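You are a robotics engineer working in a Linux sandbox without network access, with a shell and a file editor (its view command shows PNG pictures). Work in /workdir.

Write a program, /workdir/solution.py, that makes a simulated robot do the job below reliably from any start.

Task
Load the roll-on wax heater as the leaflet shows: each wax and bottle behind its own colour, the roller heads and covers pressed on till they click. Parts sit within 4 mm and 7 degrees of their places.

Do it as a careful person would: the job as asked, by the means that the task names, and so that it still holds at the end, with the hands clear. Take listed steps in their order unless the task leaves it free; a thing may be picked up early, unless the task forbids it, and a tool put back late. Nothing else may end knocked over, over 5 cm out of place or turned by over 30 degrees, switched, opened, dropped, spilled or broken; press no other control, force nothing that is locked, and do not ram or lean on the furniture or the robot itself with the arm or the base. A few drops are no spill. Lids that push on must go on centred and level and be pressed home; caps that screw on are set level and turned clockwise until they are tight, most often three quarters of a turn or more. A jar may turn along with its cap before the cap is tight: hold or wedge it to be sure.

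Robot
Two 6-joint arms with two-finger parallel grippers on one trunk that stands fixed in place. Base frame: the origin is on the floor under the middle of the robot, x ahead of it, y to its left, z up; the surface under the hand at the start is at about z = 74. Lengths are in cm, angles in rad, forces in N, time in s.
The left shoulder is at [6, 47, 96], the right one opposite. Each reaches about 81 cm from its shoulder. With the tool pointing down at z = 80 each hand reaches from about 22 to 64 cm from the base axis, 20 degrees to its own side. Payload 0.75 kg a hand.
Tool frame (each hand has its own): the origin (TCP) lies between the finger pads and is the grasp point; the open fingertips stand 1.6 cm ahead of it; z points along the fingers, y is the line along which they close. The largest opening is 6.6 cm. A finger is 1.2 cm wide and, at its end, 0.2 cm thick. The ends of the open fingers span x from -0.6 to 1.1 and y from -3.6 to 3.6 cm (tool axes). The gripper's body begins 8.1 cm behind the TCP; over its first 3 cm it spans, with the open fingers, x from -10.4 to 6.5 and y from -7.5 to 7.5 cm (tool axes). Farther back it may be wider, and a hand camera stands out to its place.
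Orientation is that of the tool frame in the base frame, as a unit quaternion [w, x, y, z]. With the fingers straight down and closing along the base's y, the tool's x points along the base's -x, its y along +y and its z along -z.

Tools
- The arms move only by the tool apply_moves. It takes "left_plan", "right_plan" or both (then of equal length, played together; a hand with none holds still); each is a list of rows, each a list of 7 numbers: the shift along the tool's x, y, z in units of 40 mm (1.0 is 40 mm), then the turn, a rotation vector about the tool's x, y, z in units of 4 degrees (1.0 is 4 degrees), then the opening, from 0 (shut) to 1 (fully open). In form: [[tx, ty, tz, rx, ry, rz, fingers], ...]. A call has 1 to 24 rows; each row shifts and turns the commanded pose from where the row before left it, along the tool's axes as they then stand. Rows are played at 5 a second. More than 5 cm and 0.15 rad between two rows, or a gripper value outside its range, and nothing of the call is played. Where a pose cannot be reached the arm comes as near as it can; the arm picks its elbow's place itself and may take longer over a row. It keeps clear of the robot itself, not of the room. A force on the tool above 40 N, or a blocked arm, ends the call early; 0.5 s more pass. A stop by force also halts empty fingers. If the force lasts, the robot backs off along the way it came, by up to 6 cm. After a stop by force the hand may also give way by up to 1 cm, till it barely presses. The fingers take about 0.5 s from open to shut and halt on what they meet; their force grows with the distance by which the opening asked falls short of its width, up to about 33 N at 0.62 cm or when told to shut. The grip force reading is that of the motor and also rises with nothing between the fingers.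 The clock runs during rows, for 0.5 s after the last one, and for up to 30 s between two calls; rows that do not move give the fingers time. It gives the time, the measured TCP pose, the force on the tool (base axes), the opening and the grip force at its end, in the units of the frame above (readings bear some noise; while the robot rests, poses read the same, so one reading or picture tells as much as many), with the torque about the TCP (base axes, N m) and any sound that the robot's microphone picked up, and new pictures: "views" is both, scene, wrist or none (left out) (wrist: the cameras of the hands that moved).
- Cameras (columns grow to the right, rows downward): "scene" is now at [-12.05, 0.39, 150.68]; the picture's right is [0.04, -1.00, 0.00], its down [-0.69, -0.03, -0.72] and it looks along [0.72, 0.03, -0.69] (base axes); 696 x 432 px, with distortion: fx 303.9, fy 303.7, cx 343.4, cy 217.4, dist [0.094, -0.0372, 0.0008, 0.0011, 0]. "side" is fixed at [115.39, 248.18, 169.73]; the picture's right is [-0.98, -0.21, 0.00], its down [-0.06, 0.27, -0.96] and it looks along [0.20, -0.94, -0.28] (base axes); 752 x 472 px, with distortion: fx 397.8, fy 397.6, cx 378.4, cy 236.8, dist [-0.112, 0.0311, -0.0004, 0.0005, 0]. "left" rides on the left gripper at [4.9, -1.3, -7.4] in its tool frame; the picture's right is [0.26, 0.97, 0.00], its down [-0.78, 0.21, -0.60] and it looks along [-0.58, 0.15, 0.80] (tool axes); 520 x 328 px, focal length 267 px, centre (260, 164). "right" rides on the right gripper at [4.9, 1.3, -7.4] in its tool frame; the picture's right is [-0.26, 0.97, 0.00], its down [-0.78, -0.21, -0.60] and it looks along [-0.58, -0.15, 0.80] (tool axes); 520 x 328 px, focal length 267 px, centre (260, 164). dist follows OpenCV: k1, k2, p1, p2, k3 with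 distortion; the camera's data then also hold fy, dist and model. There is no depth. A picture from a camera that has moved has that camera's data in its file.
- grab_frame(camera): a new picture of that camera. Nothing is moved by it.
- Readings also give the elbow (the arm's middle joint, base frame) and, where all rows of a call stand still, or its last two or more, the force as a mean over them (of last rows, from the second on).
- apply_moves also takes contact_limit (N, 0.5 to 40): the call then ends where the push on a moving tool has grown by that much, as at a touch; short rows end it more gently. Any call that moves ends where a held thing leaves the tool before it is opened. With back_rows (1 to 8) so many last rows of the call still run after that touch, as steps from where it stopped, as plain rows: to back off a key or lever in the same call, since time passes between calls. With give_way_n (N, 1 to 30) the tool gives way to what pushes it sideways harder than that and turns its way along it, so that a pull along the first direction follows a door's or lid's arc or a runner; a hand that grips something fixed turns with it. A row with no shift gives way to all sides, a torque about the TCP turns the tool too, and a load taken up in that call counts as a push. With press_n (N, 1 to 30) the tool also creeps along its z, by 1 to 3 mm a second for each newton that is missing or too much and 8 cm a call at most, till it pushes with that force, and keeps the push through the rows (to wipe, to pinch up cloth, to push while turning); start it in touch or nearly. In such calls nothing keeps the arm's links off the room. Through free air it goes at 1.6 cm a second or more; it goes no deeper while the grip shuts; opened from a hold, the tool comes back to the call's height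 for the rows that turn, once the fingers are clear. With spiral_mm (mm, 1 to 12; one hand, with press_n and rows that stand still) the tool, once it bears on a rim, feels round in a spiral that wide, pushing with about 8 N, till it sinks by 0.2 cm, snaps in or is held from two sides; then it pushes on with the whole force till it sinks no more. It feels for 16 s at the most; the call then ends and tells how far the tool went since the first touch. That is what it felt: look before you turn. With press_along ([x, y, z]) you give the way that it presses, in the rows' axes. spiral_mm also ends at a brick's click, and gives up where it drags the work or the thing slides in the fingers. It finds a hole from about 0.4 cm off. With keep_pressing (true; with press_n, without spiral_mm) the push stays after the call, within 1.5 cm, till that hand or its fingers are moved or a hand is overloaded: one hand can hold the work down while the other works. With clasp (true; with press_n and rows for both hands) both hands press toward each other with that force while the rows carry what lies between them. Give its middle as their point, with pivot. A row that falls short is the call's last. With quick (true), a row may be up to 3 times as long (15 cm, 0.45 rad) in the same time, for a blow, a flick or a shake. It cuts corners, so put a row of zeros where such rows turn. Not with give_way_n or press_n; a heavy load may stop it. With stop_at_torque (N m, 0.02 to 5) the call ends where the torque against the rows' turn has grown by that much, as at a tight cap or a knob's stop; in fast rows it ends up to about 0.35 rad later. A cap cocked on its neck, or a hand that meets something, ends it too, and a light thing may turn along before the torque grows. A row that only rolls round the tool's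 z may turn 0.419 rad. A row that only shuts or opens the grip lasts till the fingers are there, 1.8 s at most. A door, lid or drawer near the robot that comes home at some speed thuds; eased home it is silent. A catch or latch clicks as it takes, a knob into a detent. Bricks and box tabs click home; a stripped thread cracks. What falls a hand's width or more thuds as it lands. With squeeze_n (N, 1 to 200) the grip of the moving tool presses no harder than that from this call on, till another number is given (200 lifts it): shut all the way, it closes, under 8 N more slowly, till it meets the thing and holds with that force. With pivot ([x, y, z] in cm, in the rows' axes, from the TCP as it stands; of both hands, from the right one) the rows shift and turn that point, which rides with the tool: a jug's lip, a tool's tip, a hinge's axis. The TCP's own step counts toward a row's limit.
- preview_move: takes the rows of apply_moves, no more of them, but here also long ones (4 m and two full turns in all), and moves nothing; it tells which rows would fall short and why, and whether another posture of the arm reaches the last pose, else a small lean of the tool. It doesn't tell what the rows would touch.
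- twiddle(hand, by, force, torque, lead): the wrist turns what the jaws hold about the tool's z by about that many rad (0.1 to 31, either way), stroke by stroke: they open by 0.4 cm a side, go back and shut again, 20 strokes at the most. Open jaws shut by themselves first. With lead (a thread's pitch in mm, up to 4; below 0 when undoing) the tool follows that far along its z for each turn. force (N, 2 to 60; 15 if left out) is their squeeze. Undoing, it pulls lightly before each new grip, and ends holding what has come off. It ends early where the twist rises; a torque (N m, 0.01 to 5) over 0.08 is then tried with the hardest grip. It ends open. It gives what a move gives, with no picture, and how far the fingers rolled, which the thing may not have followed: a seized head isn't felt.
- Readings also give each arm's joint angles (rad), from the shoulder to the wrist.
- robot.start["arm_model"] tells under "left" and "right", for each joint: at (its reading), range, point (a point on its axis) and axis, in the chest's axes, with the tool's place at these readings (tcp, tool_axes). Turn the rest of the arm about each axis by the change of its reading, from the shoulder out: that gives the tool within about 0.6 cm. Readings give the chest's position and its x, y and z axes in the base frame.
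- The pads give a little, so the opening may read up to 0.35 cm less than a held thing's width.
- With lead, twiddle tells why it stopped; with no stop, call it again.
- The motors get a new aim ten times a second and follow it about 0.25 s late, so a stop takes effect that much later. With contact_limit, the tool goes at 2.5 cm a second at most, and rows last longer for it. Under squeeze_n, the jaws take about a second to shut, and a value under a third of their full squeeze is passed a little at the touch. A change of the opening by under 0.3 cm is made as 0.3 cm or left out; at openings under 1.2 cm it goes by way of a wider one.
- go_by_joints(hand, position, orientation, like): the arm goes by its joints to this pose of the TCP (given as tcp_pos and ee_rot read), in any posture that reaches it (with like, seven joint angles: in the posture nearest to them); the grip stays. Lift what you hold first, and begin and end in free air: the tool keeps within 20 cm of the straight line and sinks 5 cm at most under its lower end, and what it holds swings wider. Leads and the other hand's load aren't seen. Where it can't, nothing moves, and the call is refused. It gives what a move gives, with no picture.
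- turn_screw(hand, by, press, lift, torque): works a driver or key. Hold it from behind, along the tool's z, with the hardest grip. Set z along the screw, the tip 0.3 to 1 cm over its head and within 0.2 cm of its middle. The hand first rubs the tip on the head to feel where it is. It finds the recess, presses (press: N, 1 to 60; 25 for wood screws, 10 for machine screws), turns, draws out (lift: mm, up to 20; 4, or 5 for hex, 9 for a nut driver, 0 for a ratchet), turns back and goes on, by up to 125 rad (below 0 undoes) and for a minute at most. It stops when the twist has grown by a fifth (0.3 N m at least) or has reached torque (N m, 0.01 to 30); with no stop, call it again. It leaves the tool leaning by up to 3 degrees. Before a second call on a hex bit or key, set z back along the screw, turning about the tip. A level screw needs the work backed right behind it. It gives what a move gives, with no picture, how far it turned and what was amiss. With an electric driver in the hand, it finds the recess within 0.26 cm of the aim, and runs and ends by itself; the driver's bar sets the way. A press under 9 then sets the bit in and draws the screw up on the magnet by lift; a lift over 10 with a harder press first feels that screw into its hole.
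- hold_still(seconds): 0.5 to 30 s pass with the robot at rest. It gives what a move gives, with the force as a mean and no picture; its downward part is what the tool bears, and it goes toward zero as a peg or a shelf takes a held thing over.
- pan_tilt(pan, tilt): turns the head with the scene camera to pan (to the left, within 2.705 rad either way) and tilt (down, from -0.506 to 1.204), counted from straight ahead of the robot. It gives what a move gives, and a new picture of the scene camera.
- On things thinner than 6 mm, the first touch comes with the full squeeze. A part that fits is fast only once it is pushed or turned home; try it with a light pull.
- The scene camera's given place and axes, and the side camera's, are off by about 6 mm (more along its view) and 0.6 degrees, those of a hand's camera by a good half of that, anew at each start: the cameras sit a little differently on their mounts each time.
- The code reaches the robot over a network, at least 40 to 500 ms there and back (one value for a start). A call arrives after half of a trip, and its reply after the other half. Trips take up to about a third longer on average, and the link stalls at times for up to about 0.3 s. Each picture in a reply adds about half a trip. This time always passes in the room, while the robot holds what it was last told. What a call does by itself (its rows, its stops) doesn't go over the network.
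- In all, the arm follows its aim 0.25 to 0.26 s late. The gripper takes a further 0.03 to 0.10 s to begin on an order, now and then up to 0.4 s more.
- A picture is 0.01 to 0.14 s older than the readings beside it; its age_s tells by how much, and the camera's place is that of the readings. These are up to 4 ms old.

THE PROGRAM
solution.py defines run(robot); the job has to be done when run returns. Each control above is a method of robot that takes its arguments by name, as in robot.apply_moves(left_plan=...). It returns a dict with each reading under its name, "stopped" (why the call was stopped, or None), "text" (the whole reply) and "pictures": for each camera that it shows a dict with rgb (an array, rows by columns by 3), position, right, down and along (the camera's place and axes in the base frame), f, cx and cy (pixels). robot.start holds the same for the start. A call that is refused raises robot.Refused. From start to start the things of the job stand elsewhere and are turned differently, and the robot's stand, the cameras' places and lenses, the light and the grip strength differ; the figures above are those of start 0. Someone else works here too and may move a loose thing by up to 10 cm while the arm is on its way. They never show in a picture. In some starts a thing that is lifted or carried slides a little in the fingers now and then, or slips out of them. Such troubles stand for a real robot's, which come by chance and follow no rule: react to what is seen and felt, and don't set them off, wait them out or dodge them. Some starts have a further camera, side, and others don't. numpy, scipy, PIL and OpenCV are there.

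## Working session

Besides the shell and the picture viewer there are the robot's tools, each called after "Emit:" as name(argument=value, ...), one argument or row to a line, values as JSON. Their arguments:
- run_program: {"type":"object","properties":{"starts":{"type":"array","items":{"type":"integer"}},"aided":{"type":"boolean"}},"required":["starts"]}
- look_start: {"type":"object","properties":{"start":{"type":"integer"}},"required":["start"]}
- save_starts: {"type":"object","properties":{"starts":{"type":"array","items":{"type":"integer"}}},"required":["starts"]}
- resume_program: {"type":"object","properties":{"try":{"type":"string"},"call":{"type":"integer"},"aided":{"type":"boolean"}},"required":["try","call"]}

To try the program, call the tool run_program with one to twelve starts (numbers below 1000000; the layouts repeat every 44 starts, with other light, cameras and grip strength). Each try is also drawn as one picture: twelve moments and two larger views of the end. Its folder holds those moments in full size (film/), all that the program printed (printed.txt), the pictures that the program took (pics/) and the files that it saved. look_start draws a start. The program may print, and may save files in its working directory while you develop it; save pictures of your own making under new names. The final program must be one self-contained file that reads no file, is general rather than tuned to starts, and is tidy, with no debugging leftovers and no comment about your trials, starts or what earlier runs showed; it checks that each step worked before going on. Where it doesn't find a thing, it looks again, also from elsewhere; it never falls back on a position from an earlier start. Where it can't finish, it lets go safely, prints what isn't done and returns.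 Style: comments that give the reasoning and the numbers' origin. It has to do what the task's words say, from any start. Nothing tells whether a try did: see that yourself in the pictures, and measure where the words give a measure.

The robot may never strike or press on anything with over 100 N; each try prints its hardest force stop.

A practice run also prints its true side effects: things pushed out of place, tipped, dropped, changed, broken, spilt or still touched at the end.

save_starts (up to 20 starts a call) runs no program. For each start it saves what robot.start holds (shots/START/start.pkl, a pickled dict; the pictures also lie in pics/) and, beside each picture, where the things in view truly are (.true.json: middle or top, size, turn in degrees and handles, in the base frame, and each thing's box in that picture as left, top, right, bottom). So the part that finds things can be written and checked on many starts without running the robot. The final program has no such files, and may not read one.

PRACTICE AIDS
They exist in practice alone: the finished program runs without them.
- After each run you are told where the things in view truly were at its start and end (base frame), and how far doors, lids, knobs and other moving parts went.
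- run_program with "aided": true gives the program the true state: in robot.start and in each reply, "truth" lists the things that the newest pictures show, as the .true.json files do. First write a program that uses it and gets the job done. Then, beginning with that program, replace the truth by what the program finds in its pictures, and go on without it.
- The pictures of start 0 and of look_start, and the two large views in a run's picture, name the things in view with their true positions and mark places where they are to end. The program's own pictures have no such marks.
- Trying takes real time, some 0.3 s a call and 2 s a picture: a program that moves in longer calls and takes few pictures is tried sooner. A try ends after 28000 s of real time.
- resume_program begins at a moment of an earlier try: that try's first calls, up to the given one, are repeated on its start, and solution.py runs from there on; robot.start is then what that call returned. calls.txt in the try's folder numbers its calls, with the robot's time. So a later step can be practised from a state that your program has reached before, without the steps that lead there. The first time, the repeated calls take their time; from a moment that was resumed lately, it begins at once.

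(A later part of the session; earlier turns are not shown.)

```bash
cd /workdir && ls && tail -c 600 solution.py && cat tmp/x5.py && wc -l src/*.py && grep -n "range(25)" src/*.py
```

```text
__pycache__
build.sh
pics
runs
shots
solution.py
src
src_bak_0130
src_bak_0330
src_bak_0415
src_bak_0720
src_bak_1130
src_bak_1610
src_bak_1800
src_bak_2030
src_bak_2100
src_bak_2120
start0
tmp
266396]]])], [-0.002, 0.007, -0.007, 0.003, 0.004, -0.004], ([54.53722479573227, -49.460204402546886, 96.84726870618613], [[-0.8649973554957451, -0.4358452961999104, -0.24863316907801827], [-0.4354765979837914, 0.8982290931815067, -0.05953678502228538], [0.24927837369862121, 0.05677476501702873, -0.9667662170677205]]), ([54.4807629333684, -49.420918106537734, 96.99596988493012], [[-0.8667487726842144, -0.4345872028983447, -0.2447049818197265], [-0.43303385591895605, 0.8991679182856451, -0.0630772094643751], [0.24744341712471837, 0.05129344795238192, -0.9675436618152115]]))]}
FIRST=4; NSEATS=5
STATE={'aisle': 3.5266235569634197, 'model': {'left': {'at': [0.86673, 0.05428, 0.00017, 1.44339, -0.00035, 1.65841, 0.86429], 'range': [[-3.05433, 3.05433], [-1.81514, 1.22173], [0.0, 0.0], [0.03491, 3.10669], [-3.05433, 3.05433], [-1.8326, 2.19911], [-3.05433, 3.05433]], 'point': [[6.0, 47.0, -4.8], [6.0, 47.0, 0.0], [6.0, 47.0, 0.0], [10.9, 41.23, 29.63], [23.82, 26.03, 31.1], [30.27, 18.43, 31.83], [30.18, 18.54, 21.35]], 'axis': [[0.0, 0.0, -1.0], [0.7622, 0.6474, 0.0], [0.0, 0.0, 0.0], [0.7622, 0.6474, 0.0], [-0.6457, 0.7601, -0.0731], [0.7621, 0.6474, 0.0004], [0.009, -0.0113, 0.9999]], 'slides': [False, False, False, False, False, False, False], 'tcp': [30.1, 18.65, 11.85], 'tool_axes': [[-1.0, 0.0015, 0.0082], [0.0016, 0.9999, 0.0113], [-0.0082, 0.0113, -0.9999]]}, 'right': {'at': [0.906, 0.27471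, 0.0, 1.34966, -0.00157, 1.53292, 0.90286], 'range': [[-3.05433, 3.05433], [-1.81514, 1.22173], [0.0, 0.0], [0.03491, 3.10669], [-3.05433, 3.05433], [-1.8326, 2.19911], [-3.05433, 3.05433]], 'point': [[6.0, -47.0, -4.81], [6.0, -47.0, 0.0], [6.0, -47.0, 0.0], [14.56, -36.08, 27.26], [26.88, -20.36, 26.18], [33.04, -12.51, 25.65], [32.95, -12.65, 15.17]], 'axis': [[0.0, 0.0, 1.0], [-0.787, 0.6169, 0.0], [0.0, 0.0, 0.0], [-0.787, 0.6169, 0.0], [0.616, 0.7859, -0.0537], [-0.7871, 0.6169, -0.0015], [-0.0086, -0.0134, -0.9999]], 'slides': [False, False, False, False, False, False, False], 'tcp': [32.88, -12.77, 5.68], 'tool_axes': [[-1.0, -0.0023, 0.0078], [-0.0024, 0.9999, -0.0134], [-0.0078, -0.0134, -0.9999]]}}, 'dock': ([27.94307285340802, 0.6830384471692073, 74.00145346034232], [[0.007894204909255189, 0.9999688402763719, 2.2755898217408545e-06], [-0.9999688402468357, 0.007894204927222263, -7.997782898104522e-06], [-8.015497661782903e-06, -2.2123827779063323e-06, 0.9999999999654287]]), 'loose': [(9, ([63.12084750299115, 31.096898368658, 74.35973742454571], [[0.1352733241585788, -0.9908082682581388, -0.000321438011263651], [0.9908080833807551, 0.13527350907792954, -0.0006478032853127465], [0.0006853308990273215, -0.0002308528760607557, 0.9999997385142196]]), 0, 0.8266415109636165), (9, ([56.16490291826281, 30.706281821756185, 74.37862335126586], [[0.07018931050275057, -0.9975335850511065, -0.0004553967876157853], [0.9975336521926048, 0.07018942461664246, -0.00023961483086030902], [0.00027098787975451803, -0.00043745522098284113, 0.99999986759924]]), 0, 0.8163674973249725), (9, ([49.11243386006779, 31.410301953434008, 74.38394894756526], [[-0.030705339547494794, -0.9995281382218449, -0.0008264538976422312], [0.9995279806390026, -0.030704487290261092, -0.0010248804607951535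], [0.000999021015682381, -0.0008575330979458775, 0.9999991332966223]]), 0, 0.7969988246555947), (6, ([49.18802191631243, -23.840261103065405, 74.40561589888468], [[0.08092991065161094, -0.9967197433154595, -0.00032069781253719193], [0.9967197879757084, 0.08092986795084253, 0.00014398304909378918], [-0.00011755671611377942, -0.0003312983910148495, 0.9999999382108954]]), 0, 0.7656774169481356), (12, ([49.54143944387099, 42.51036224875674, 74.38537488992296], [[0.9999988208563189, 0.0003497828589227257, 0.0014953052929383513], [-0.0003485836425477828, 0.999999617503841, -0.0008021730546973393], [-0.0014955853073742428, 0.0008016508698543168, 0.9999985602891973]]), 0, 0.762706336143584), (6, ([63.01109891488273, -23.68833647995448, 74.457040165276], [[-0.12902965161352936, -0.991640726841576, -0.00013369218686567268], [0.9916407083796783, -0.1290296786019369, 0.00021800029350344644], [-0.00023342822940430226, -0.00010444611296590709, 0.999999967301134]]), 0, 0.7425861323484204), (6, ([56.1201029598129, -23.4794041694157, 74.42684665203336], [[-0.05746220868831351, -0.9983476760907224, 0.00011053016657727567], [0.998347682089659, -0.05746220661532216, 2.1842709235188162e-05], [-1.545531073538571e-05, 0.00011160266591979746, 0.9999999936529892]]), 0, 0.7318425094198716), (5, ([70.05390094636097, -33.917001892939865, 74.39891637240328], [[-0.03673023354494143, -0.9993211910165796, -0.002836746188609143], [0.9993250222605031, -0.03673185193859537, 0.000520516285793146], [-0.0006243618956496995, -0.0028157127633381043, 0.9999958409582794]]), 0, 0.7284156079813798), (13, ([49.15813532879914, -34.527141849984716, 74.31573633604053], [[0.9979178108464797, -0.0644074613408189, 0.0034236996065391003], [0.06440360324227433, 0.9979231803728025, 0.0012255464249050772], [-0.0034955235339820716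, -0.0010024960143517332, 0.9999933881366212]]), 0, 0.6662430396172839)], 'seats': [(([28.580376901401554, 8.745083086083655, 75.34205185828841], [[0.013820436591180582, 0.9999043048030851, 0.0006138148631524384], [-0.9999044639671032, 0.013820285129329113, 0.00025031500983839337], [0.00024180795946884918, -0.0006172156844367727, 0.9999997802868307]]), True), (([28.64894943517264, 0.7410838436067763, 75.36284416214492], [[0.0027655975200706288, 0.9999958579676939, -0.000797193711212649], [-0.9999957552537444, 0.002766326534906056, 0.0009148289443352458], [0.0009170304532009927, 0.0007946602786678847, 0.9999992637848238]]), True), (([28.759490555352535, -7.287549101342306, 75.37741992036266], [[0.007046648402998295, 0.9999747665488437, -0.0009005619746156201], [-0.9999750896158622, 0.007046279253717894, -0.0004124274793375461], [-0.00040607146121047116, 0.0009034457727095194, 0.9999995094457313]]), True), (([28.849879150192457, -7.220200770527682, 75.92741965055781], [[-0.005748479055275091, -0.9999834773577767, 0.0], [0.9999834773577767, -0.005748479055275091, 0.0], [0.0, 0.0, 1.0]]), True), (None, False), (None, False), (None, False), (None, False), (None, False), (None, False), (None, False), (None, False), (None, False), (None, False)], 'hands': [(([4.652582763915145, -1.1993573002637083, -6.8873747402795695], [[0.25401294610488845, -0.7739958130749195, -0.5800068142303236], [0.9672008064695649, 0.20317772530836395, 0.15245134273971667], [-0.000152235799522324, -0.5997076731883735, 0.8002191471985955]]), 1.0, [[-0.33022953112527276, 0.11994558380188636, 0.14742246945479565], [[0.9987133534941384, 0.050187635622560865, -0.007269029035029553], [-0.05025766534419545, 0.9986882532628126, -0.009794889944689333], [0.0067679115424040745, 0.010147611812385767, 0.9999256079068373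]]], [([-0.8666342268908359, 0.24961167434516818, 1.248235646588604, 0.00039094105652431876, 1.6565454686302774, -0.8646032386540301], [[0.0, 0.0, 0.0], [[1.0, 0.0, 0.0], [0.0, 1.0, 0.0], [0.0, 0.0, 1.0]]]), ([-0.7297964128775799, 0.9087193921815219, 0.5143564900444934, -0.147595961705148, 1.8805619419788964, -0.7614203105879062], [[-0.12725194513829052, -0.03170797455580576, 0.13543192379458446], [[0.9994532110697445, 0.03305599088977817, 0.000761806189096123], [-0.033015986518688874, 0.9989648326482093, -0.0312922956386135], [-0.0017954154317511562, 0.03125003357488684, 0.9995099858855809]]]), ([-0.5363430853077115, 0.7602388276935701, 0.7975846109854154, -0.08667066059967823, 1.7886414718123518, -0.5141918860705859], [[-0.00045687535356364606, -0.005471416277103458, 0.2683651845762114], [[0.9997031164425726, 0.02118008005026172, 0.012045048114070088], [-0.020952228292528456, 0.9996048630315371, -0.01873824787115872], [-0.012437166260186313, 0.018480314195590115, 0.9997518666562454]]]), ([-0.2891860417843063, 0.5287399853603293, 1.1559009205291315, -0.04533651272408497, 1.6608152346096479, -0.2644993609072675], [[-0.031268998368226164, -0.026900609350164473, 0.06586155827677942], [[0.9993480855323905, 0.035934486354906564, -0.0034808954525003357], [-0.035966121677409195, 0.9993078791194655, -0.009497411291563437], [0.003137201655610773, 0.009616414101128396, 0.9999488399641279]]]), ([0.006464074722303913, 0.4677665059346773, 1.2467558994727295, 0.0038876936870991703, 1.6494193115056555, 0.04657278000344356], [[-0.01767411573420219, -0.013999018627316673, -0.12224934357989525], [[0.9993233693811845, 0.03328703941899398, -0.015645332062700173], [-0.033306213791653695, 0.9994447268017967, -0.0009665355384130751], [0.015604471522561347, 0.0014869683253951004, 0.9998771371492094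]]]), ([-0.6419033661798385, 0.9376723727970333, 0.4612465367542651, -0.1457508915440831, 1.9072887692694545, -0.8520412848457495], [[-0.1295129656539018, -0.13240649735093157, 0.016148164963553313], [[0.9989473343907666, 0.04460392541485996, 0.010710413211758089], [-0.04445275796656305, 0.9989139435261507, -0.013960148215648494], [-0.011321458507942556, 0.013469345441497568, 0.99984518867204]]]), ([-0.430096652178585, 0.7671898131024085, 0.7826624728727277, -0.10788384823822222, 1.7751957298747874, -0.6296183384575433], [[-0.0811686523925772, -0.08527016882212379, 0.0015703101581010515], [[0.998834769333414, 0.048064079395437234, 0.004352911960161291], [-0.048027340910695424, 0.9988124919279614, -0.008184161148567187], [-0.004741107013301677, 0.00796556592635129, 0.9999570349088801]]]), ([-0.17222157250843959, 0.6002927248137652, 1.0552642046192102, -0.07636362896012214, 1.6960063954312627, -0.34707753061014535], [[-0.003915928944429936, -0.024249176024873975, -0.05249670410273666], [[0.9988255560874854, 0.04790186550904648, -0.007274598770695722], [-0.047963001185125406, 0.9988131513104116, -0.008475805960388026], [0.006859958005482067, 0.008814763191134218, 0.9999376185172972]]]), ([-0.5765619482095361, 1.1459036537890142, 0.4756931471931727, -0.1735839735675273, 1.4187772788941304, -2.1794599210254884], [[-0.04643917297246958, -0.046393006950989246, -0.07978798019402689], [[0.9988143450961563, 0.04864460462969715, -0.0018990709716826275], [-0.048671794851035066, 0.9986371227258443, -0.01884020965454717], [0.0009800082212279605, 0.01891030286032165, 0.9998207039412675]]]), ([-0.5024605158419244, 1.1447184636613725, 0.7075957410112128, -0.3740612998648832, 1.0979562799855866, 1.150439502373648], [[0.002514924361946669, 0.003834238391123179, -0.05710040940900285], [[0.9988073232591128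, 0.048048647305104004, -0.008675165480486706], [-0.047893869378011315, 0.99870354580945, 0.01724543022470784], [0.009492538120337578, -0.016809374758837353, 0.9998136509571424]]]), ([-0.7694719772766643, 1.0433920795432459, 0.6695749502565043, -0.1177562727080376, 1.2735080684630775, 0.5935434994490012], [[-0.04121012953259395, -0.03901114720795551, -0.12337860644230147], [[0.9984772188020629, 0.05349122953573921, -0.01348821322680442], [-0.053271001725841705, 0.9984488388467045, 0.016190014848521922], [0.01433331463486899, -0.015446830368233043, 0.9997779511087211]]]), ([-0.7464330811384845, 1.089502847225272, 0.7684723943207492, -0.12632509192403119, 1.1305654775258138, 0.6387557458084228], [[0.0020516177155869286, -0.002359178669306239, -0.09010296988161315], [[0.9984400092031821, 0.05447322628110591, -0.012256249054111216], [-0.054272653337466434, 0.9983956651050887, 0.016142335614172557], [0.01311591102668927, -0.015451974563044289, 0.9997945835820686]]]), ([-1.0315133002812589, 0.6442927434217552, 1.5697293449885876, -0.0024514763747321977, 0.9455697128610959, 0.5916440988549225], [[-0.02586535478166141, -0.033606678251331346, -0.10093474599433705], [[0.9985447095897724, 0.05327568440304617, -0.00837641938209501], [-0.05316677621755617, 0.9985045363134746, 0.01272732760834568], [0.009041949840042621, -0.012263458435737808, 0.9998839186277]]]), ([-0.09654388609465443, 0.8257270762700859, 1.0098865983166732, -0.006543903973932563, 1.3341078856198507, -1.5227991653911848], [[-0.004778267253513491, -0.006606834363054759, -0.032695661452237346], [[0.9988065168103324, 0.048737323914294375, 0.0031961281081145324], [-0.04871014069284303, 0.9987801679176836, -0.00809310620269635], [-0.0035866657069819606, 0.007927763366672112, 0.9999621424819556]]]), ([-0.10392074934256418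, 0.8500230847493405, 1.083504101310869, -0.006532127115405739, 1.2248749362626277, -1.522378295271109], [[-0.0009081739028502511, -0.0005810425259866747, 0.00436787063658528], [[0.9988141302805917, 0.04863423941165787, 0.0022458647947940433], [-0.04860902361931461, 0.998766069279638, -0.010173577467189799], [-0.0027378777554416204, 0.010052343634876948, 0.9999457257335713]]]), ([-0.09238563069346466, 0.9830316320997231, 0.728076794723472, 0.002151637446429877, 1.3470246016043772, -1.5630187892752445], [[-0.004377187902171897, 5.16041843354742e-05, -0.024678914803942575], [[0.998795335865827, 0.04892219437704486, 0.003807354725150001], [-0.048891423144238555, 0.9987736880415206, -0.007794152864201544], [-0.004183992781946537, 0.007598616536861965, 0.999962376907812]]]), ([-0.09568355516674484, 1.0251225834564646, 0.7662922325384431, -0.0032302145105689295, 1.2637023405425418, -1.5665676017208385], [[-0.00841126714254159, -0.0005446367934425211, 0.00170583430502802], [[0.9988144186888402, 0.048679427295065816, 0.0002652875730327488], [-0.04867488436383047, 0.9987716994975834, -0.009265414986704404], [-0.00071599681537668, 0.009241517241915315, 0.9999570399310277]]]), ([-0.19106427043590532, 1.017792228847273, 0.7153648333289409, 0.27528210542645937, 1.1173244480885052, 1.3035694300608829], [[-0.004089988814030221, -0.012480189883767423, -0.009705425204714402], [[0.9989028698457645, 0.04627662326272717, -0.007178492411165964], [-0.046208719200744694, 0.9988880172395874, 0.009353249969736575], [0.007603346876490659, -0.009011279297042665, 0.9999304905650737]]]), ([-0.18021302373446205, 1.0891364272593722, 0.6949005682949616, 0.267891915844251, 1.0428078779217589, 1.3048266946914018], [[5.090971930599153e-05, -2.1278108590649936e-06, 0.002196421287465], [[0.9990269788111974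, 0.04402802107269957, -0.002574678192393219], [-0.044009359132707544, 0.9990072624333282, 0.006904050564714085], [0.002876093896379669, -0.006784022840005864, 0.9999728521905018]]]), ([-1.4071841806389296, 0.36567397567868887, 1.8399524750380463, 0.6566364394560427, 0.45421021190673244, -0.9958436673436368], [[-0.15520934318786672, -0.07511492582025125, -0.11943327039651308], [[0.9987189553176956, 0.05054677045875655, -0.0023392916279777252], [-0.05055228073927517, 0.9987186287060473, -0.0023595735993462413], [0.0022170253017303504, 0.0024748074072431367, 0.9999944800483194]]]), ([-0.7210307845313799, 1.0897674815925127, 0.5971996526056462, -0.5879998517874103, 1.6191035909775593, 1.867296682751995], [[0.27293827076< truncated 46051 characters >2224281165429], [[-0.33399065954213825, 0.35648401115827255, -0.4630319806920937], [[0.9979400132123768, -0.019390400888081017, -0.061153433125833816], [0.020285283327720924, 0.9996955536851017, 0.014046608934108149], [0.060862445810129194, -0.015258187822713517, 0.9980295338287202]]]), ([0.14157359904545536, 0.6229555779831052, 1.108835194193369, 0.04661515348468101, 1.6728059335582282, 0.12000583248746316], [[0.22002568499324582, 0.2866408895912329, -0.2447012258938912], [[0.998316837012307, -0.02827763181717576, -0.050634656872051376], [0.02818745435538677, 0.9995995427821357, -0.0024942908220117726], [0.05068491249574535, 0.0010628304446379574, 0.9987141282853378]]]), ([0.11131593480576343, 0.9504355832503831, 0.5300597560308474, 0.03139387934156192, 1.9201869386008572, 0.09400389819588724], [[-0.02830341375634049, 0.2755929675144486, -0.32870544250999956], [[0.9978186816436944, -0.029223266650210238, -0.05919357439049973], [0.02895587491000479, 0.9995662653172016, -0.0053701534440395255], [0.05932483351034137, 0.003644437694228297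, 0.9982320783279098]]]), ([1.035460733093806, 0.5752629601368049, 1.1668512104069537, 0.03512283637645591, 1.6256779410386681, 0.5703002799158008], [[-0.6311826991558931, 0.7898369514962429, -0.29734711800335845], [[0.9984212704878426, -0.02989586445852015, -0.04755211799400746], [0.0322606422307828, 0.9982397570116631, 0.049765836516127315], [0.04598062200857849, -0.051221331587242916, 0.997628266234538]]]), ([0.7884382029326109, 0.942041441593972, 0.5327265355661339, 0.021545582979077993, 1.9025047309580538, 0.3402000294032131], [[-0.0923589616923266, -0.08009132085056692, -0.018459034682493325], [[0.9984455648381865, -0.022608553377263092, -0.05094415932309289], [0.025547595570808705, 0.9980013048383908, 0.05779892647285607], [0.04953558736403586, -0.059010582568312965, 0.9970275706967409]]]), ([0.8358567713446539, 0.22260540135351115, 1.6520470432929706, 0.017876418566922347, 1.4978965392981438, 0.36742425118092387], [[-0.3105589324486928, 0.14876594346924676, -0.035595271666167605], [[0.998043071683403, -0.029695871196257884, -0.05502892238312702], [0.03268869341993375, 0.9979889623057949, 0.05430911929222043], [0.05330550053466183, -0.056001663811839596, 0.9970066886751823]]]), ([0.5971323227870668, 0.5812844360832358, 1.1283672041141881, -0.015574519263651623, 1.65098400199247, 0.14716088566955599], [[-0.2692269040757935, 0.08584824343154551, -0.1446377737263589], [[0.9980215641533474, -0.019395019235113255, -0.059806276541613336], [0.021352451117729467, 0.9992512081855437, 0.03226601572852097], [0.05913569409559361, -0.033479190082763434, 0.9976883849756057]]]), ([0.6630009695662997, 0.9367168454298018, 0.5368384589627537, -0.032063841457055944, 1.9073457160287162, 0.1968676078598104], [[-0.1043129799010174, 0.04427895318049835, -0.18336082376480078], [[0.9977996387829269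, -0.03235175265758442, -0.05787266146150132], [0.03494610895084114, 0.9984027435663269, 0.044392917322733066], [0.05634403529967892, -0.04631766120185226, 0.9973364647634898]]]), ([0.4762552961680143, 0.9456539796924464, 0.5059973310640422, -0.058957880615892584, 1.92609357414782, -0.01153350216553211], [[-0.4105160742660132, 0.22611114796059795, -0.44857624721251455], [[0.997609228901765, -0.021890388330080172, -0.06554873994804669], [0.02240967565040421, 0.9997229641276653, 0.007197321240029599], [0.06537302843882012, -0.008649040093952613, 0.99782341186113]]]), ([0.4914381582238845, -0.030882800992923287, 1.927376502804179, -0.011927635911786227, 1.470398468955397, 0.03721089517635578], [[-0.20241092878846345, 0.19652044338609898, -0.5025543159593866], [[0.9977705228378201, -0.026015935700491565, -0.061458562019964115], [0.02636263728301633, 0.9996407430157392, 0.00483696789511404], [0.06131064435657659, -0.006446393764126021, 0.9980979154852571]]]), ([0.32921537626534686, 0.40314856447366343, 1.3978974052994415, -0.07076756460296363, 1.569930321160068, -0.1178266716272473], [[-0.18974616622583085, -0.009910178991127339, -0.2306706598581485], [[0.9978008342132694, -0.017993277172594392, -0.06379449208112638], [0.017960933135568027, 0.9998381055929324, -0.0010805023049415415], [0.0638036058871195, -6.768250544690255e-05, 0.9979624718870326]]]), ([0.2380883738377116, 0.931682569883829, 0.5239027973165072, -0.07411971817330718, 1.920774199195748, -0.2387640717638563], [[-0.2907501433915698, 0.09858177186609396, -0.513776722146261], [[0.99716173770624, -0.02168241023221802, -0.07209952802330695], [0.0206495230268703, 0.9996736356350224, -0.015040592242725099], [0.07240211359777797, 0.013509082232742938, 0.9972840310783072]]]), ([-0.002186965211796808, -0.1577580212255698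, 2.017262573817689, -0.11822839735771754, 1.480233350626978, -0.4389487904960073], [[-0.24264705953314447, -0.08605991087799936, -0.1464455048324993], [[0.9977090534986403, -0.044082622563257484, -0.05131634198560149], [0.043370006498112304, 0.998947680198381, -0.014918939728393641], [0.05192000677187984, 0.012659171150243849, 0.998571008132417]]]), ([-0.003336961342214689, 0.8632037230048845, 0.6368774014952675, -0.11114234216761132, 1.8686833212445075, -0.4791163127697563], [[-0.13669322135258, 0.10406185830041892, -0.20385182485276232], [[0.9979686310245413, -0.02615809599216929, -0.05808928907342149], [0.023397495969313693, 0.9985873744594651, -0.04770547927134409], [0.05925511516618564, 0.04624942793383721, 0.9971709089932519]]]), ([0.821572195927944, 0.5617290342589886, 1.184596642996993, 0.0887883216033779, 1.589355916273801, 0.7864061765421864], [[-0.41502820318891764, 0.2473890290565386, -0.19125114028673806], [[0.9990859803281008, -0.021870511029040567, -0.03672716513918249], [0.024326295235108583, 0.9974018196822261, 0.06780738495705986], [0.03514875918103942, -0.06863884353563375, 0.9970222033064855]]]), ([0.6192033893524771, 0.9416074557875007, 0.5208144870758515, 0.0673506832010593, 1.8857319917348485, 0.6193489694532159], [[-0.5057627958277564, 0.3270725208258227, -0.059864048933960134], [[0.998999223302571, -0.016064546390828313, -0.041743049602468496], [0.01812727599835182, 0.9986088304627208, 0.049515710504378085], [0.04088953051499765, -0.050222844116305614, 0.9979006524815628]]]), ([1.1110089079130818, 0.2699773378369983, 1.6085423444613351, 0.12292560176511091, 1.413435985718936, 1.0504083038313938], [[-0.6923820644505625, 0.9784782097169913, -0.158132537296666], [[0.9991936528949081, -0.03575799105236756, -0.01825952054209472], [0.036750402250659786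, 0.9976823084897677, 0.057266213956767745], [0.016169475840085695, -0.05789108223575049, 0.9981919508033663]]]), ([0.5205491326402668, 0.9713491074681924, 0.45845030745367743, 0.05182541023102963, 1.9208778181279944, 0.5191343694236857], [[-0.4584822476905117, 0.31774218230368945, -0.25694504626744674], [[0.9985473080284322, -0.018829346914658266, -0.05048494155622946], [0.020855919034555432, 0.9989851778430348, 0.039920484605526545], [0.049682031665309476, -0.0409154022916001, 0.9979266634301945]]]), ([0.5740794498184881, 0.28113390419533413, 1.55338583307157, 0.06195385516476026, 1.5166427643635974, 0.5340380536936761], [[-0.22200804852218425, 9.583818457059579e-06, -0.5210028364576971], [[0.9986491121492544, -0.01504054564654167, -0.04973663428654432], [0.016949732280448875, 0.9991267481061652, 0.03818962940924938], [0.0491188088121106, -0.038981062138543826, 0.9980319731428574]]]), ([0.41610066001524343, 0.7345664828677317, 0.8826256589441767, 0.05071401600877376, 1.7342375410027315, 0.4130477266945507], [[-0.13998094713271314, -0.05159443665914054, -0.4319034431802038], [[0.9986848748796499, -0.00786981351007064, -0.05066149150912937], [0.009377829067355863, 0.999517892424756, 0.02959795676649944], [0.050404136820270944, -0.030034126557714893, 0.9982772031020822]]]), ([0.9198459928939038, -0.07040630143191995, 1.98006554033491, 0.09936465245816156, 1.416379194075576, 0.8773740589283687], [[-0.09228483638436913, -0.0585494630721044, -0.3471627360848686], [[0.9995979887511703, -0.015327344110483409, -0.023852324983681967], [0.016718343068442502, 0.9981029065788111, 0.05925440813954161], [0.022898862191261832, -0.05962935855298442, 0.9979579057800477]]]), ([0.33775094402235384, 0.9570577361125621, 0.4663252961980944, 0.03731131131357124, 1.934990183346381, 0.341212121436297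], [[-0.290180192375459, 0.34822438768235386, -0.30290824096935864], [[0.997842742913205, -0.021130870798113512, -0.06215582607252901], [0.02247567372972226, 0.9995264546192615, 0.02101691239543749], [0.06168228680780752, -0.02236856757943767, 0.9978451496492832]]]), ([0.2053906302538784, 0.11262173997965874, 1.76443201661605, 0.037484518667054476, 1.4859949772841776, 0.17794217246712324], [[-0.21953337759332925, -0.02195982014155362, -0.13891399600431953], [[0.9980816504842918, -0.02109492635274522, -0.05820672683391251], [0.021057623645952848, 0.9997774769415393, -0.0012542275670903518], [0.058220232333195766, 2.6126172912954944e-05, 0.9983037633228116]]]), ([0.13791294075184954, 0.5751472397815728, 1.1245882909689349, 0.021642557620964585, 1.6632868630337936, 0.1113606458125713], [[-0.10596783378586139, 0.210393349918661, -0.5112194435500044], [[0.997366409029812, -0.025211635687053573, -0.06800455547208249], [0.025004343432867823, 0.9996797436358207, -0.003897816530752256], [0.06808104691075204, 0.002187142016309824, 0.9976773964871277]]]), ([0.11204436622293829, 0.9031569076424883, 0.5582830153623142, 0.027688860091024024, 1.9051795791594355, 0.09199476719598068], [[0.10381166421922217, 0.2497972483104789, -0.3937891045990227], [[0.9981191865491444, -0.023952903778195547, -0.05643002607708481], [0.023779402201898583, 0.999710218526291, -0.0037441961796368735], [0.056503358071790105, 0.0023952817587487474, 0.9983995358331768]]]), ([0.7933952379976154, 0.9421716501384243, 0.5742008606596365, 0.014083683936342711, 1.8814585188899786, 0.32605903223788824], [[-0.10399042449532914, -0.09344111918623632, -0.09344598186196151], [[0.9984721820975747, -0.024142433285242987, -0.04970356619367978], [0.02706874422520492, 0.9978867964233514, 0.059069658963014325], [0.04817244713913488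, -0.06032482440093789, 0.9970157124627571]]]), ([1.0034431498504266, 0.5591990862974718, 1.2175069335398825, 0.0677563345043706, 1.6003592880281208, 0.527518710200264], [[-0.6045328985182223, 0.7742349457645368, -0.37480950058163387], [[0.9983328061971326, -0.02729014943851257, -0.05086114247808065], [0.02965674844540594, 0.9984839110486298, 0.04637193815954301], [0.049518535339790934, -0.04780300325973526, 0.9976285819568055]]]), ([0.648975801454672, 0.9457540161751261, 0.5533541940229068, -0.02124944331999669, 1.8946557850669723, 0.17681367630354794], [[-0.1681522996939293, 0.056617628523795815, -0.17827228876728896], [[0.9977865370874349, -0.030270282418927305, -0.05920925948983803], [0.032879200501463056, 0.9985080486628778, 0.04359627197169463], [0.05780125069098241, -0.04544652635486905, 0.9972931508141568]]]), ([0.5802158931103002, 0.6123608558533502, 1.13435010033059, -0.005809892058319284, 1.6469707147647767, 0.12282943205228522], [[-0.2608380380743043, 0.05568849060006542, -0.11557320079607791], [[0.9981035476843929, -0.01555174487346333, -0.05956048464555368], [0.0175088222664747, 0.9993190472188334, 0.032478962552384825], [0.05901482222852133, -0.03346020168840827, 0.9976961790346317]]]), ([0.8157756394126107, 0.2501603046352019, 1.6563217682801274, 0.024196607529733738, 1.4852316677453823, 0.33637086792132687], [[-0.26514989808265454, 0.06283946689366715, -0.13429576982969138], [[0.9979801497327084, -0.029115816859698728, -0.056461402285733035], [0.03212650656311217, 0.9980685717184682, 0.05316966921003951], [0.05480427278533604, -0.054876182050569114, 0.9969880121285418]]]), ([0.4606060688938814, 0.9632054318401093, 0.5218906022212129, -0.05094644147561708, 1.9039022647192356, -0.024374133172301957], [[-0.45460859817745103, 0.26810935129704205, -0.45540409985601116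], [[0.9974399383598646, -0.021909131223242753, -0.06807025292815001], [0.022113916907831353, 0.9997529113921481, 0.002256289411709847], [0.06800400020332631, -0.0037558130888863625, 0.9976779790214783]]]), ([0.2994799937338176, 0.4365661114937396, 1.3949576423862273, -0.03764496351089108, 1.5601928344524656, -0.14868344554903232], [[-0.1789168314377747, 0.013937686739240007, -0.34225935405088137], [[0.9977538992390924, -0.019203425842418343, -0.0641746444407432], [0.018822723623240348, 0.9998015014294126, -0.0065316778005165286], [0.06428733645582695, 0.00530906539811065, 0.9979173072935497]]]), ([0.4663337847240991, -0.009663524290400516, 1.929293919736729, -0.007850994662297661, 1.4650537661708358, 0.004550160891228579], [[-0.22502497514685516, 0.3237379912434406, -0.2631762588217583], [[0.997569680871198, -0.03823665022666618, -0.05824680580057476], [0.03929468389276557, 0.9990808487640366, 0.01712849820307787], [0.057538331782338685, -0.019375660307944454, 0.9981552605498463]]]), ([0.22857424266782475, 0.9399553215302315, 0.5522327868822222, -0.0481165954479893, 1.9059516301744897, -0.23710715869698923], [[-0.3062625342021619, 0.19709559541241362, -0.5416686828374822], [[0.9973413656105048, -0.02066888174942202, -0.06987844996413788], [0.019243988632701516, 0.9995941857865843, -0.021003157932855867], [0.07028420408361655, 0.019602578118106763, 0.9973343820341554]]]), ([-0.03256733418082538, -0.11984212647613612, 2.037208180775372, -0.09550427575241233, 1.436210860644198, -0.4810704805296509], [[-0.17260704712719388, -0.04167609473894629, -0.10338817451503246], [[0.9978114371998479, -0.0456533140945503, -0.047834200164209625], [0.04469141391142425, 0.9987803104119585, -0.02098973692025865], [0.0487341083407053, 0.018806021524189306, 0.9986347281356999]]]), ([-0.028343344390639326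, 0.8625041492521717, 0.7009678117437872, -0.06760167263788314, 1.8196579632948728, -0.4986499053967363], [[-0.06900118378977993, 0.0334246375596976, -0.18268886731091527], [[0.9981619912434241, -0.024059349419870507, -0.05562182074008615], [0.021259788738957685, 0.9985034535318318, -0.05038724707471334], [0.05675086448439036, 0.049112126715159826, 0.9971796921266396]]])], [-0.002, 0.007, -0.007, 0.003, 0.004, -0.004], ([54.53722479573227, -49.460204402546886, 96.84726870618613], [[-0.8649973554957451, -0.4358452961999104, -0.24863316907801827], [-0.4354765979837914, 0.8982290931815067, -0.05953678502228538], [0.24927837369862121, 0.05677476501702873, -0.9667662170677205]]), ([54.4807629333684, -49.420918106537734, 96.99596988493012], [[-0.8667487726842144, -0.4345872028983447, -0.2447049818197265], [-0.43303385591895605, 0.8991679182856451, -0.0630772094643751], [0.24744341712471837, 0.05129344795238192, -0.9675436618152115]]))]}
FIRST=4; NSEATS=5
    74 src/a_geom.py
   167 src/b_parts.py
   146 src/b_shapes.py
   162 src/c_seek.py
   348 src/c_view.py
   235 src/d_arm.py
    64 src/e_eye.py
   159 src/f_table.py
   213 src/g_survey.py
   113 src/h_dock.py
   337 src/h_take.py
   297 src/i_load.py
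    87 src/j_job.py
  2402 total
src/i_load.py:120:        for _ in range(25):
```

Emit:
resume_program(
  try="043_start4431",
  call=396,
  aided=true,
)

```text
start 4431: the program ran to its end; ended at 1566 s after 5 calls; force stops 0; side effects: none; picture: runs/045_start4431/film.png
truly, at the start (base frame, cm): wax heater dock middle [56.0, 3.8, 75.7], turned -85.0 degrees; wax hand piece middle [56.6, 41.9, 78.7], turned -96.0 degrees; honey wax cartridge middle [63.0, -34.0, 79.7], turned -85.0 degrees; wax hand piece middle [63.5, 41.7, 78.7], turned -93.0 degrees; rose wax cartridge middle [69.9, -34.0, 79.7], turned -89.0 degrees; wax hand piece middle [70.4, 41.4, 78.7], turned -90.0 degrees; aloe wax cartridge middle [56.1, -34.0, 79.7], turned -93.0 degrees; wax cleanser bottle middle [49.7, 42.4, 79.2], turned -102.0 degrees; wax oil bottle middle [49.2, -34.3, 79.2], turned -80.0 degrees; roller head middle [49.2, -23.3, 75.8], turned -95.0 degrees; heater cover middle [49.4, 31.4, 77.4], turned -88.0 degrees; roller head middle [56.1, -23.3, 75.8], turned -89.0 degrees; heater cover middle [56.3, 31.2, 77.4], turned -93.0 degrees; roller head middle [63.0, -23.3, 75.8], turned -83.0 degrees; heater cover middle [63.2, 31.0, 77.4], turned -98.0 degrees; wax tray middle [59.5, -28.5, 74.6], turned -90.0 degrees
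truly, at the end (base frame, cm): wax heater dock middle [27.8, 0.7, 75.7], turned -90.0 degrees; wax hand piece middle [28.5, 8.8, 79.6], turned 90.0 degrees; honey wax cartridge middle [33.5, 11.8, 76.6], turned -176.0 degrees; wax hand piece middle [28.6, 0.8, 79.6], turned 90.0 degrees; rose wax cartridge middle [69.9, -34.0, 79.7], turned -89.0 degrees; wax hand piece middle [28.7, -7.2, 79.6], turned 90.0 degrees; aloe wax cartridge middle [28.7, -7.2, 81.2], turned -90.0 degrees; wax cleanser bottle middle [49.7, 42.4, 79.2], turned -102.0 degrees; wax oil bottle middle [49.2, -34.3, 79.2], turned -80.0 degrees; roller head middle [49.2, -23.3, 75.8], turned -95.0 degrees; heater cover middle [49.4, 31.4, 77.4], turned -88.0 degrees; roller head middle [56.1, -23.3, 75.8], turned -89.0 degrees; heater cover middle [56.3, 31.2, 77.4], turned -93.0 degrees; roller head middle [63.0, -23.3, 75.8], turned -83.0 degrees; heater cover middle [63.2, 31.0, 77.4], turned -98.0 degrees
honey cartridge: no such part is in sight and within reach
not done: ['honey cartridge'] rss MB 149
```

```bash
cd /workdir && cut -c1-260 runs/045_start4431/debug.txt | tail -40; cat tmp/res.py | cut -c1-200; cat src/j_job.py
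```

```text
#0 SEAT honey cartridge t 1536.9 cpu 1
  #2-4 inspect [33.92 11.76 76.72] lean 90 sc 0.58 -> [33.51 11.76 76.66] lean 90 sup 0.81 true [33.5, 11.8, 76.6] tilt 90 yaw -176.0
  #4-4 tow False [33.51 11.76 76.66] [33.51 11.76 76.66]
!!! honey cartridge: no such part is in sight and within reach
# usage: res.py run_dir seat_name [extra lines]  -> writes tmp/x5.py and tells the call to resume from
import sys,re
t,S=eval(open(f'/workdir/runs/{sys.argv[1]}/state_{sys.argv[2]}.txt').read())
open('/workdir/tmp/x5.py','w').write(f'STATE={S!r}\n'+'\n'.join(sys.argv[3:])+'\n')
print([l for l in open(f'/workdir/runs/{sys.argv[1]}/calls.txt') if abs(float(l.split()[1])-t)<.06][-1:],t)


class Job(Loader):
    """Works through the leaflet, and begins a step afresh when it goes wrong."""

    def withdraw(self, hand, seat):
        """Gets a hand clear, straight up, and takes note if it has lost its part."""
        part = hand.held
        if part and not hand.grips and hand.fingers == 0:
            hand.grip(0)
            if 1 < hand.width < hand.across:
                # It has slid down in the fingers, which now have it by its narrower top end.
                tips = hand.hold.inverse().carry((0.35, 0, 1.7))[2]
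                hand.across, hand.hold = hand.width, hand.hold * Pose((tips - part.shape.blocks[0, 5]) * EZ)
        if part and not hand.grips:
            hand.held, part.pose = None, hand.pose * hand.hold
            if seat and np.linalg.norm((part.pose.p - self.place_of(seat).p)[:2]) < 1 and seat.hand is hand:
                seat.part, part.pose = part, Pose(self.place_of(seat).p, part.pose.R)
            else:
                part.pose, part.astray = standing(*part.pose.p[:2], TABLE, part.pose.yaw), True
                self.loose.append(part)
        if not hand.held and hand.fingers < 1:
            hand.grip(min(hand.width + 1.8, WIDEST))
        if self.room(hand, hand.pose, ()) < 2.5:
            hand.go(self.raised(hand, hand.pose, 3), stride=1.5)

    def regroup(self, seat, attempt):
        """Clears the hands. Where trouble lasts, finds the dock anew and gives up the present grip."""
        for hand in self.hands:
            self.withdraw(hand, seat)
        if attempt > 1:
            self.find_dock()
            if any(seat.part for seat in self.seats) or any(hand.held for hand in self.hands):
                self.locate_dock()
            else:
                self.slide_dock()
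        for hand in self.hands:
            if hand.held and (attempt % 2 or hand.held.shape is not seat.kind.shape or (hand.pose * hand.hold).lean > 45):
                self.set_down(hand)

    def fill(self, seat):
        """Gets a seat filled in seven tries at the most, and leaves both hands empty."""
        for attempt in range(7):
            with self.reported(seat.name):
                if attempt or any(hand.held for hand in self.hands):
                    self.regroup(seat, attempt)
                if not seat.part:
                    hand = next((hand for hand in self.hands if hand.held), None) or self.take(seat)
                    if hand is None:
                        return print(f"{seat.name}: no such part is in sight and within reach")
                    self.put(hand, seat)
                return self.secure(seat)
        self.let_go(seat)

    def let_go(self, seat=None):
        for hand in self.hands:
            with self.reported(f"letting go with the {hand.name} hand"):
                self.withdraw(hand, seat)
                if hand.held:
                    self.set_down(hand)

    def prepare(self):
        """Finds everything, and brings the dock within reach. Gives whether that worked."""
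        for _ in range(3):
            with self.reported("dock"):
                self.let_go()
                self.find_dock()
                if not self.loose:
                    self.survey()
                self.slide_dock()
                return True
        return False


def run(robot):
    job = Job(robot)
    if job.prepare():
        # A part that was hemmed in may be free once the others are gone, hence a second round.
        for seat in 2 * job.seats:
            if not seat.done and (seat.after is None or seat.after.done):
                job.fill(seat)
    job.let_go()
    for hand in job.hands:
        with job.reported(f"clearing the {hand.name} hand"):
            job.park(hand)
    left = [seat.name for seat in job.seats if not seat.done]
    print("Not done: " + ", ".join(left) + "." if left else "The wax heater is loaded.")
```

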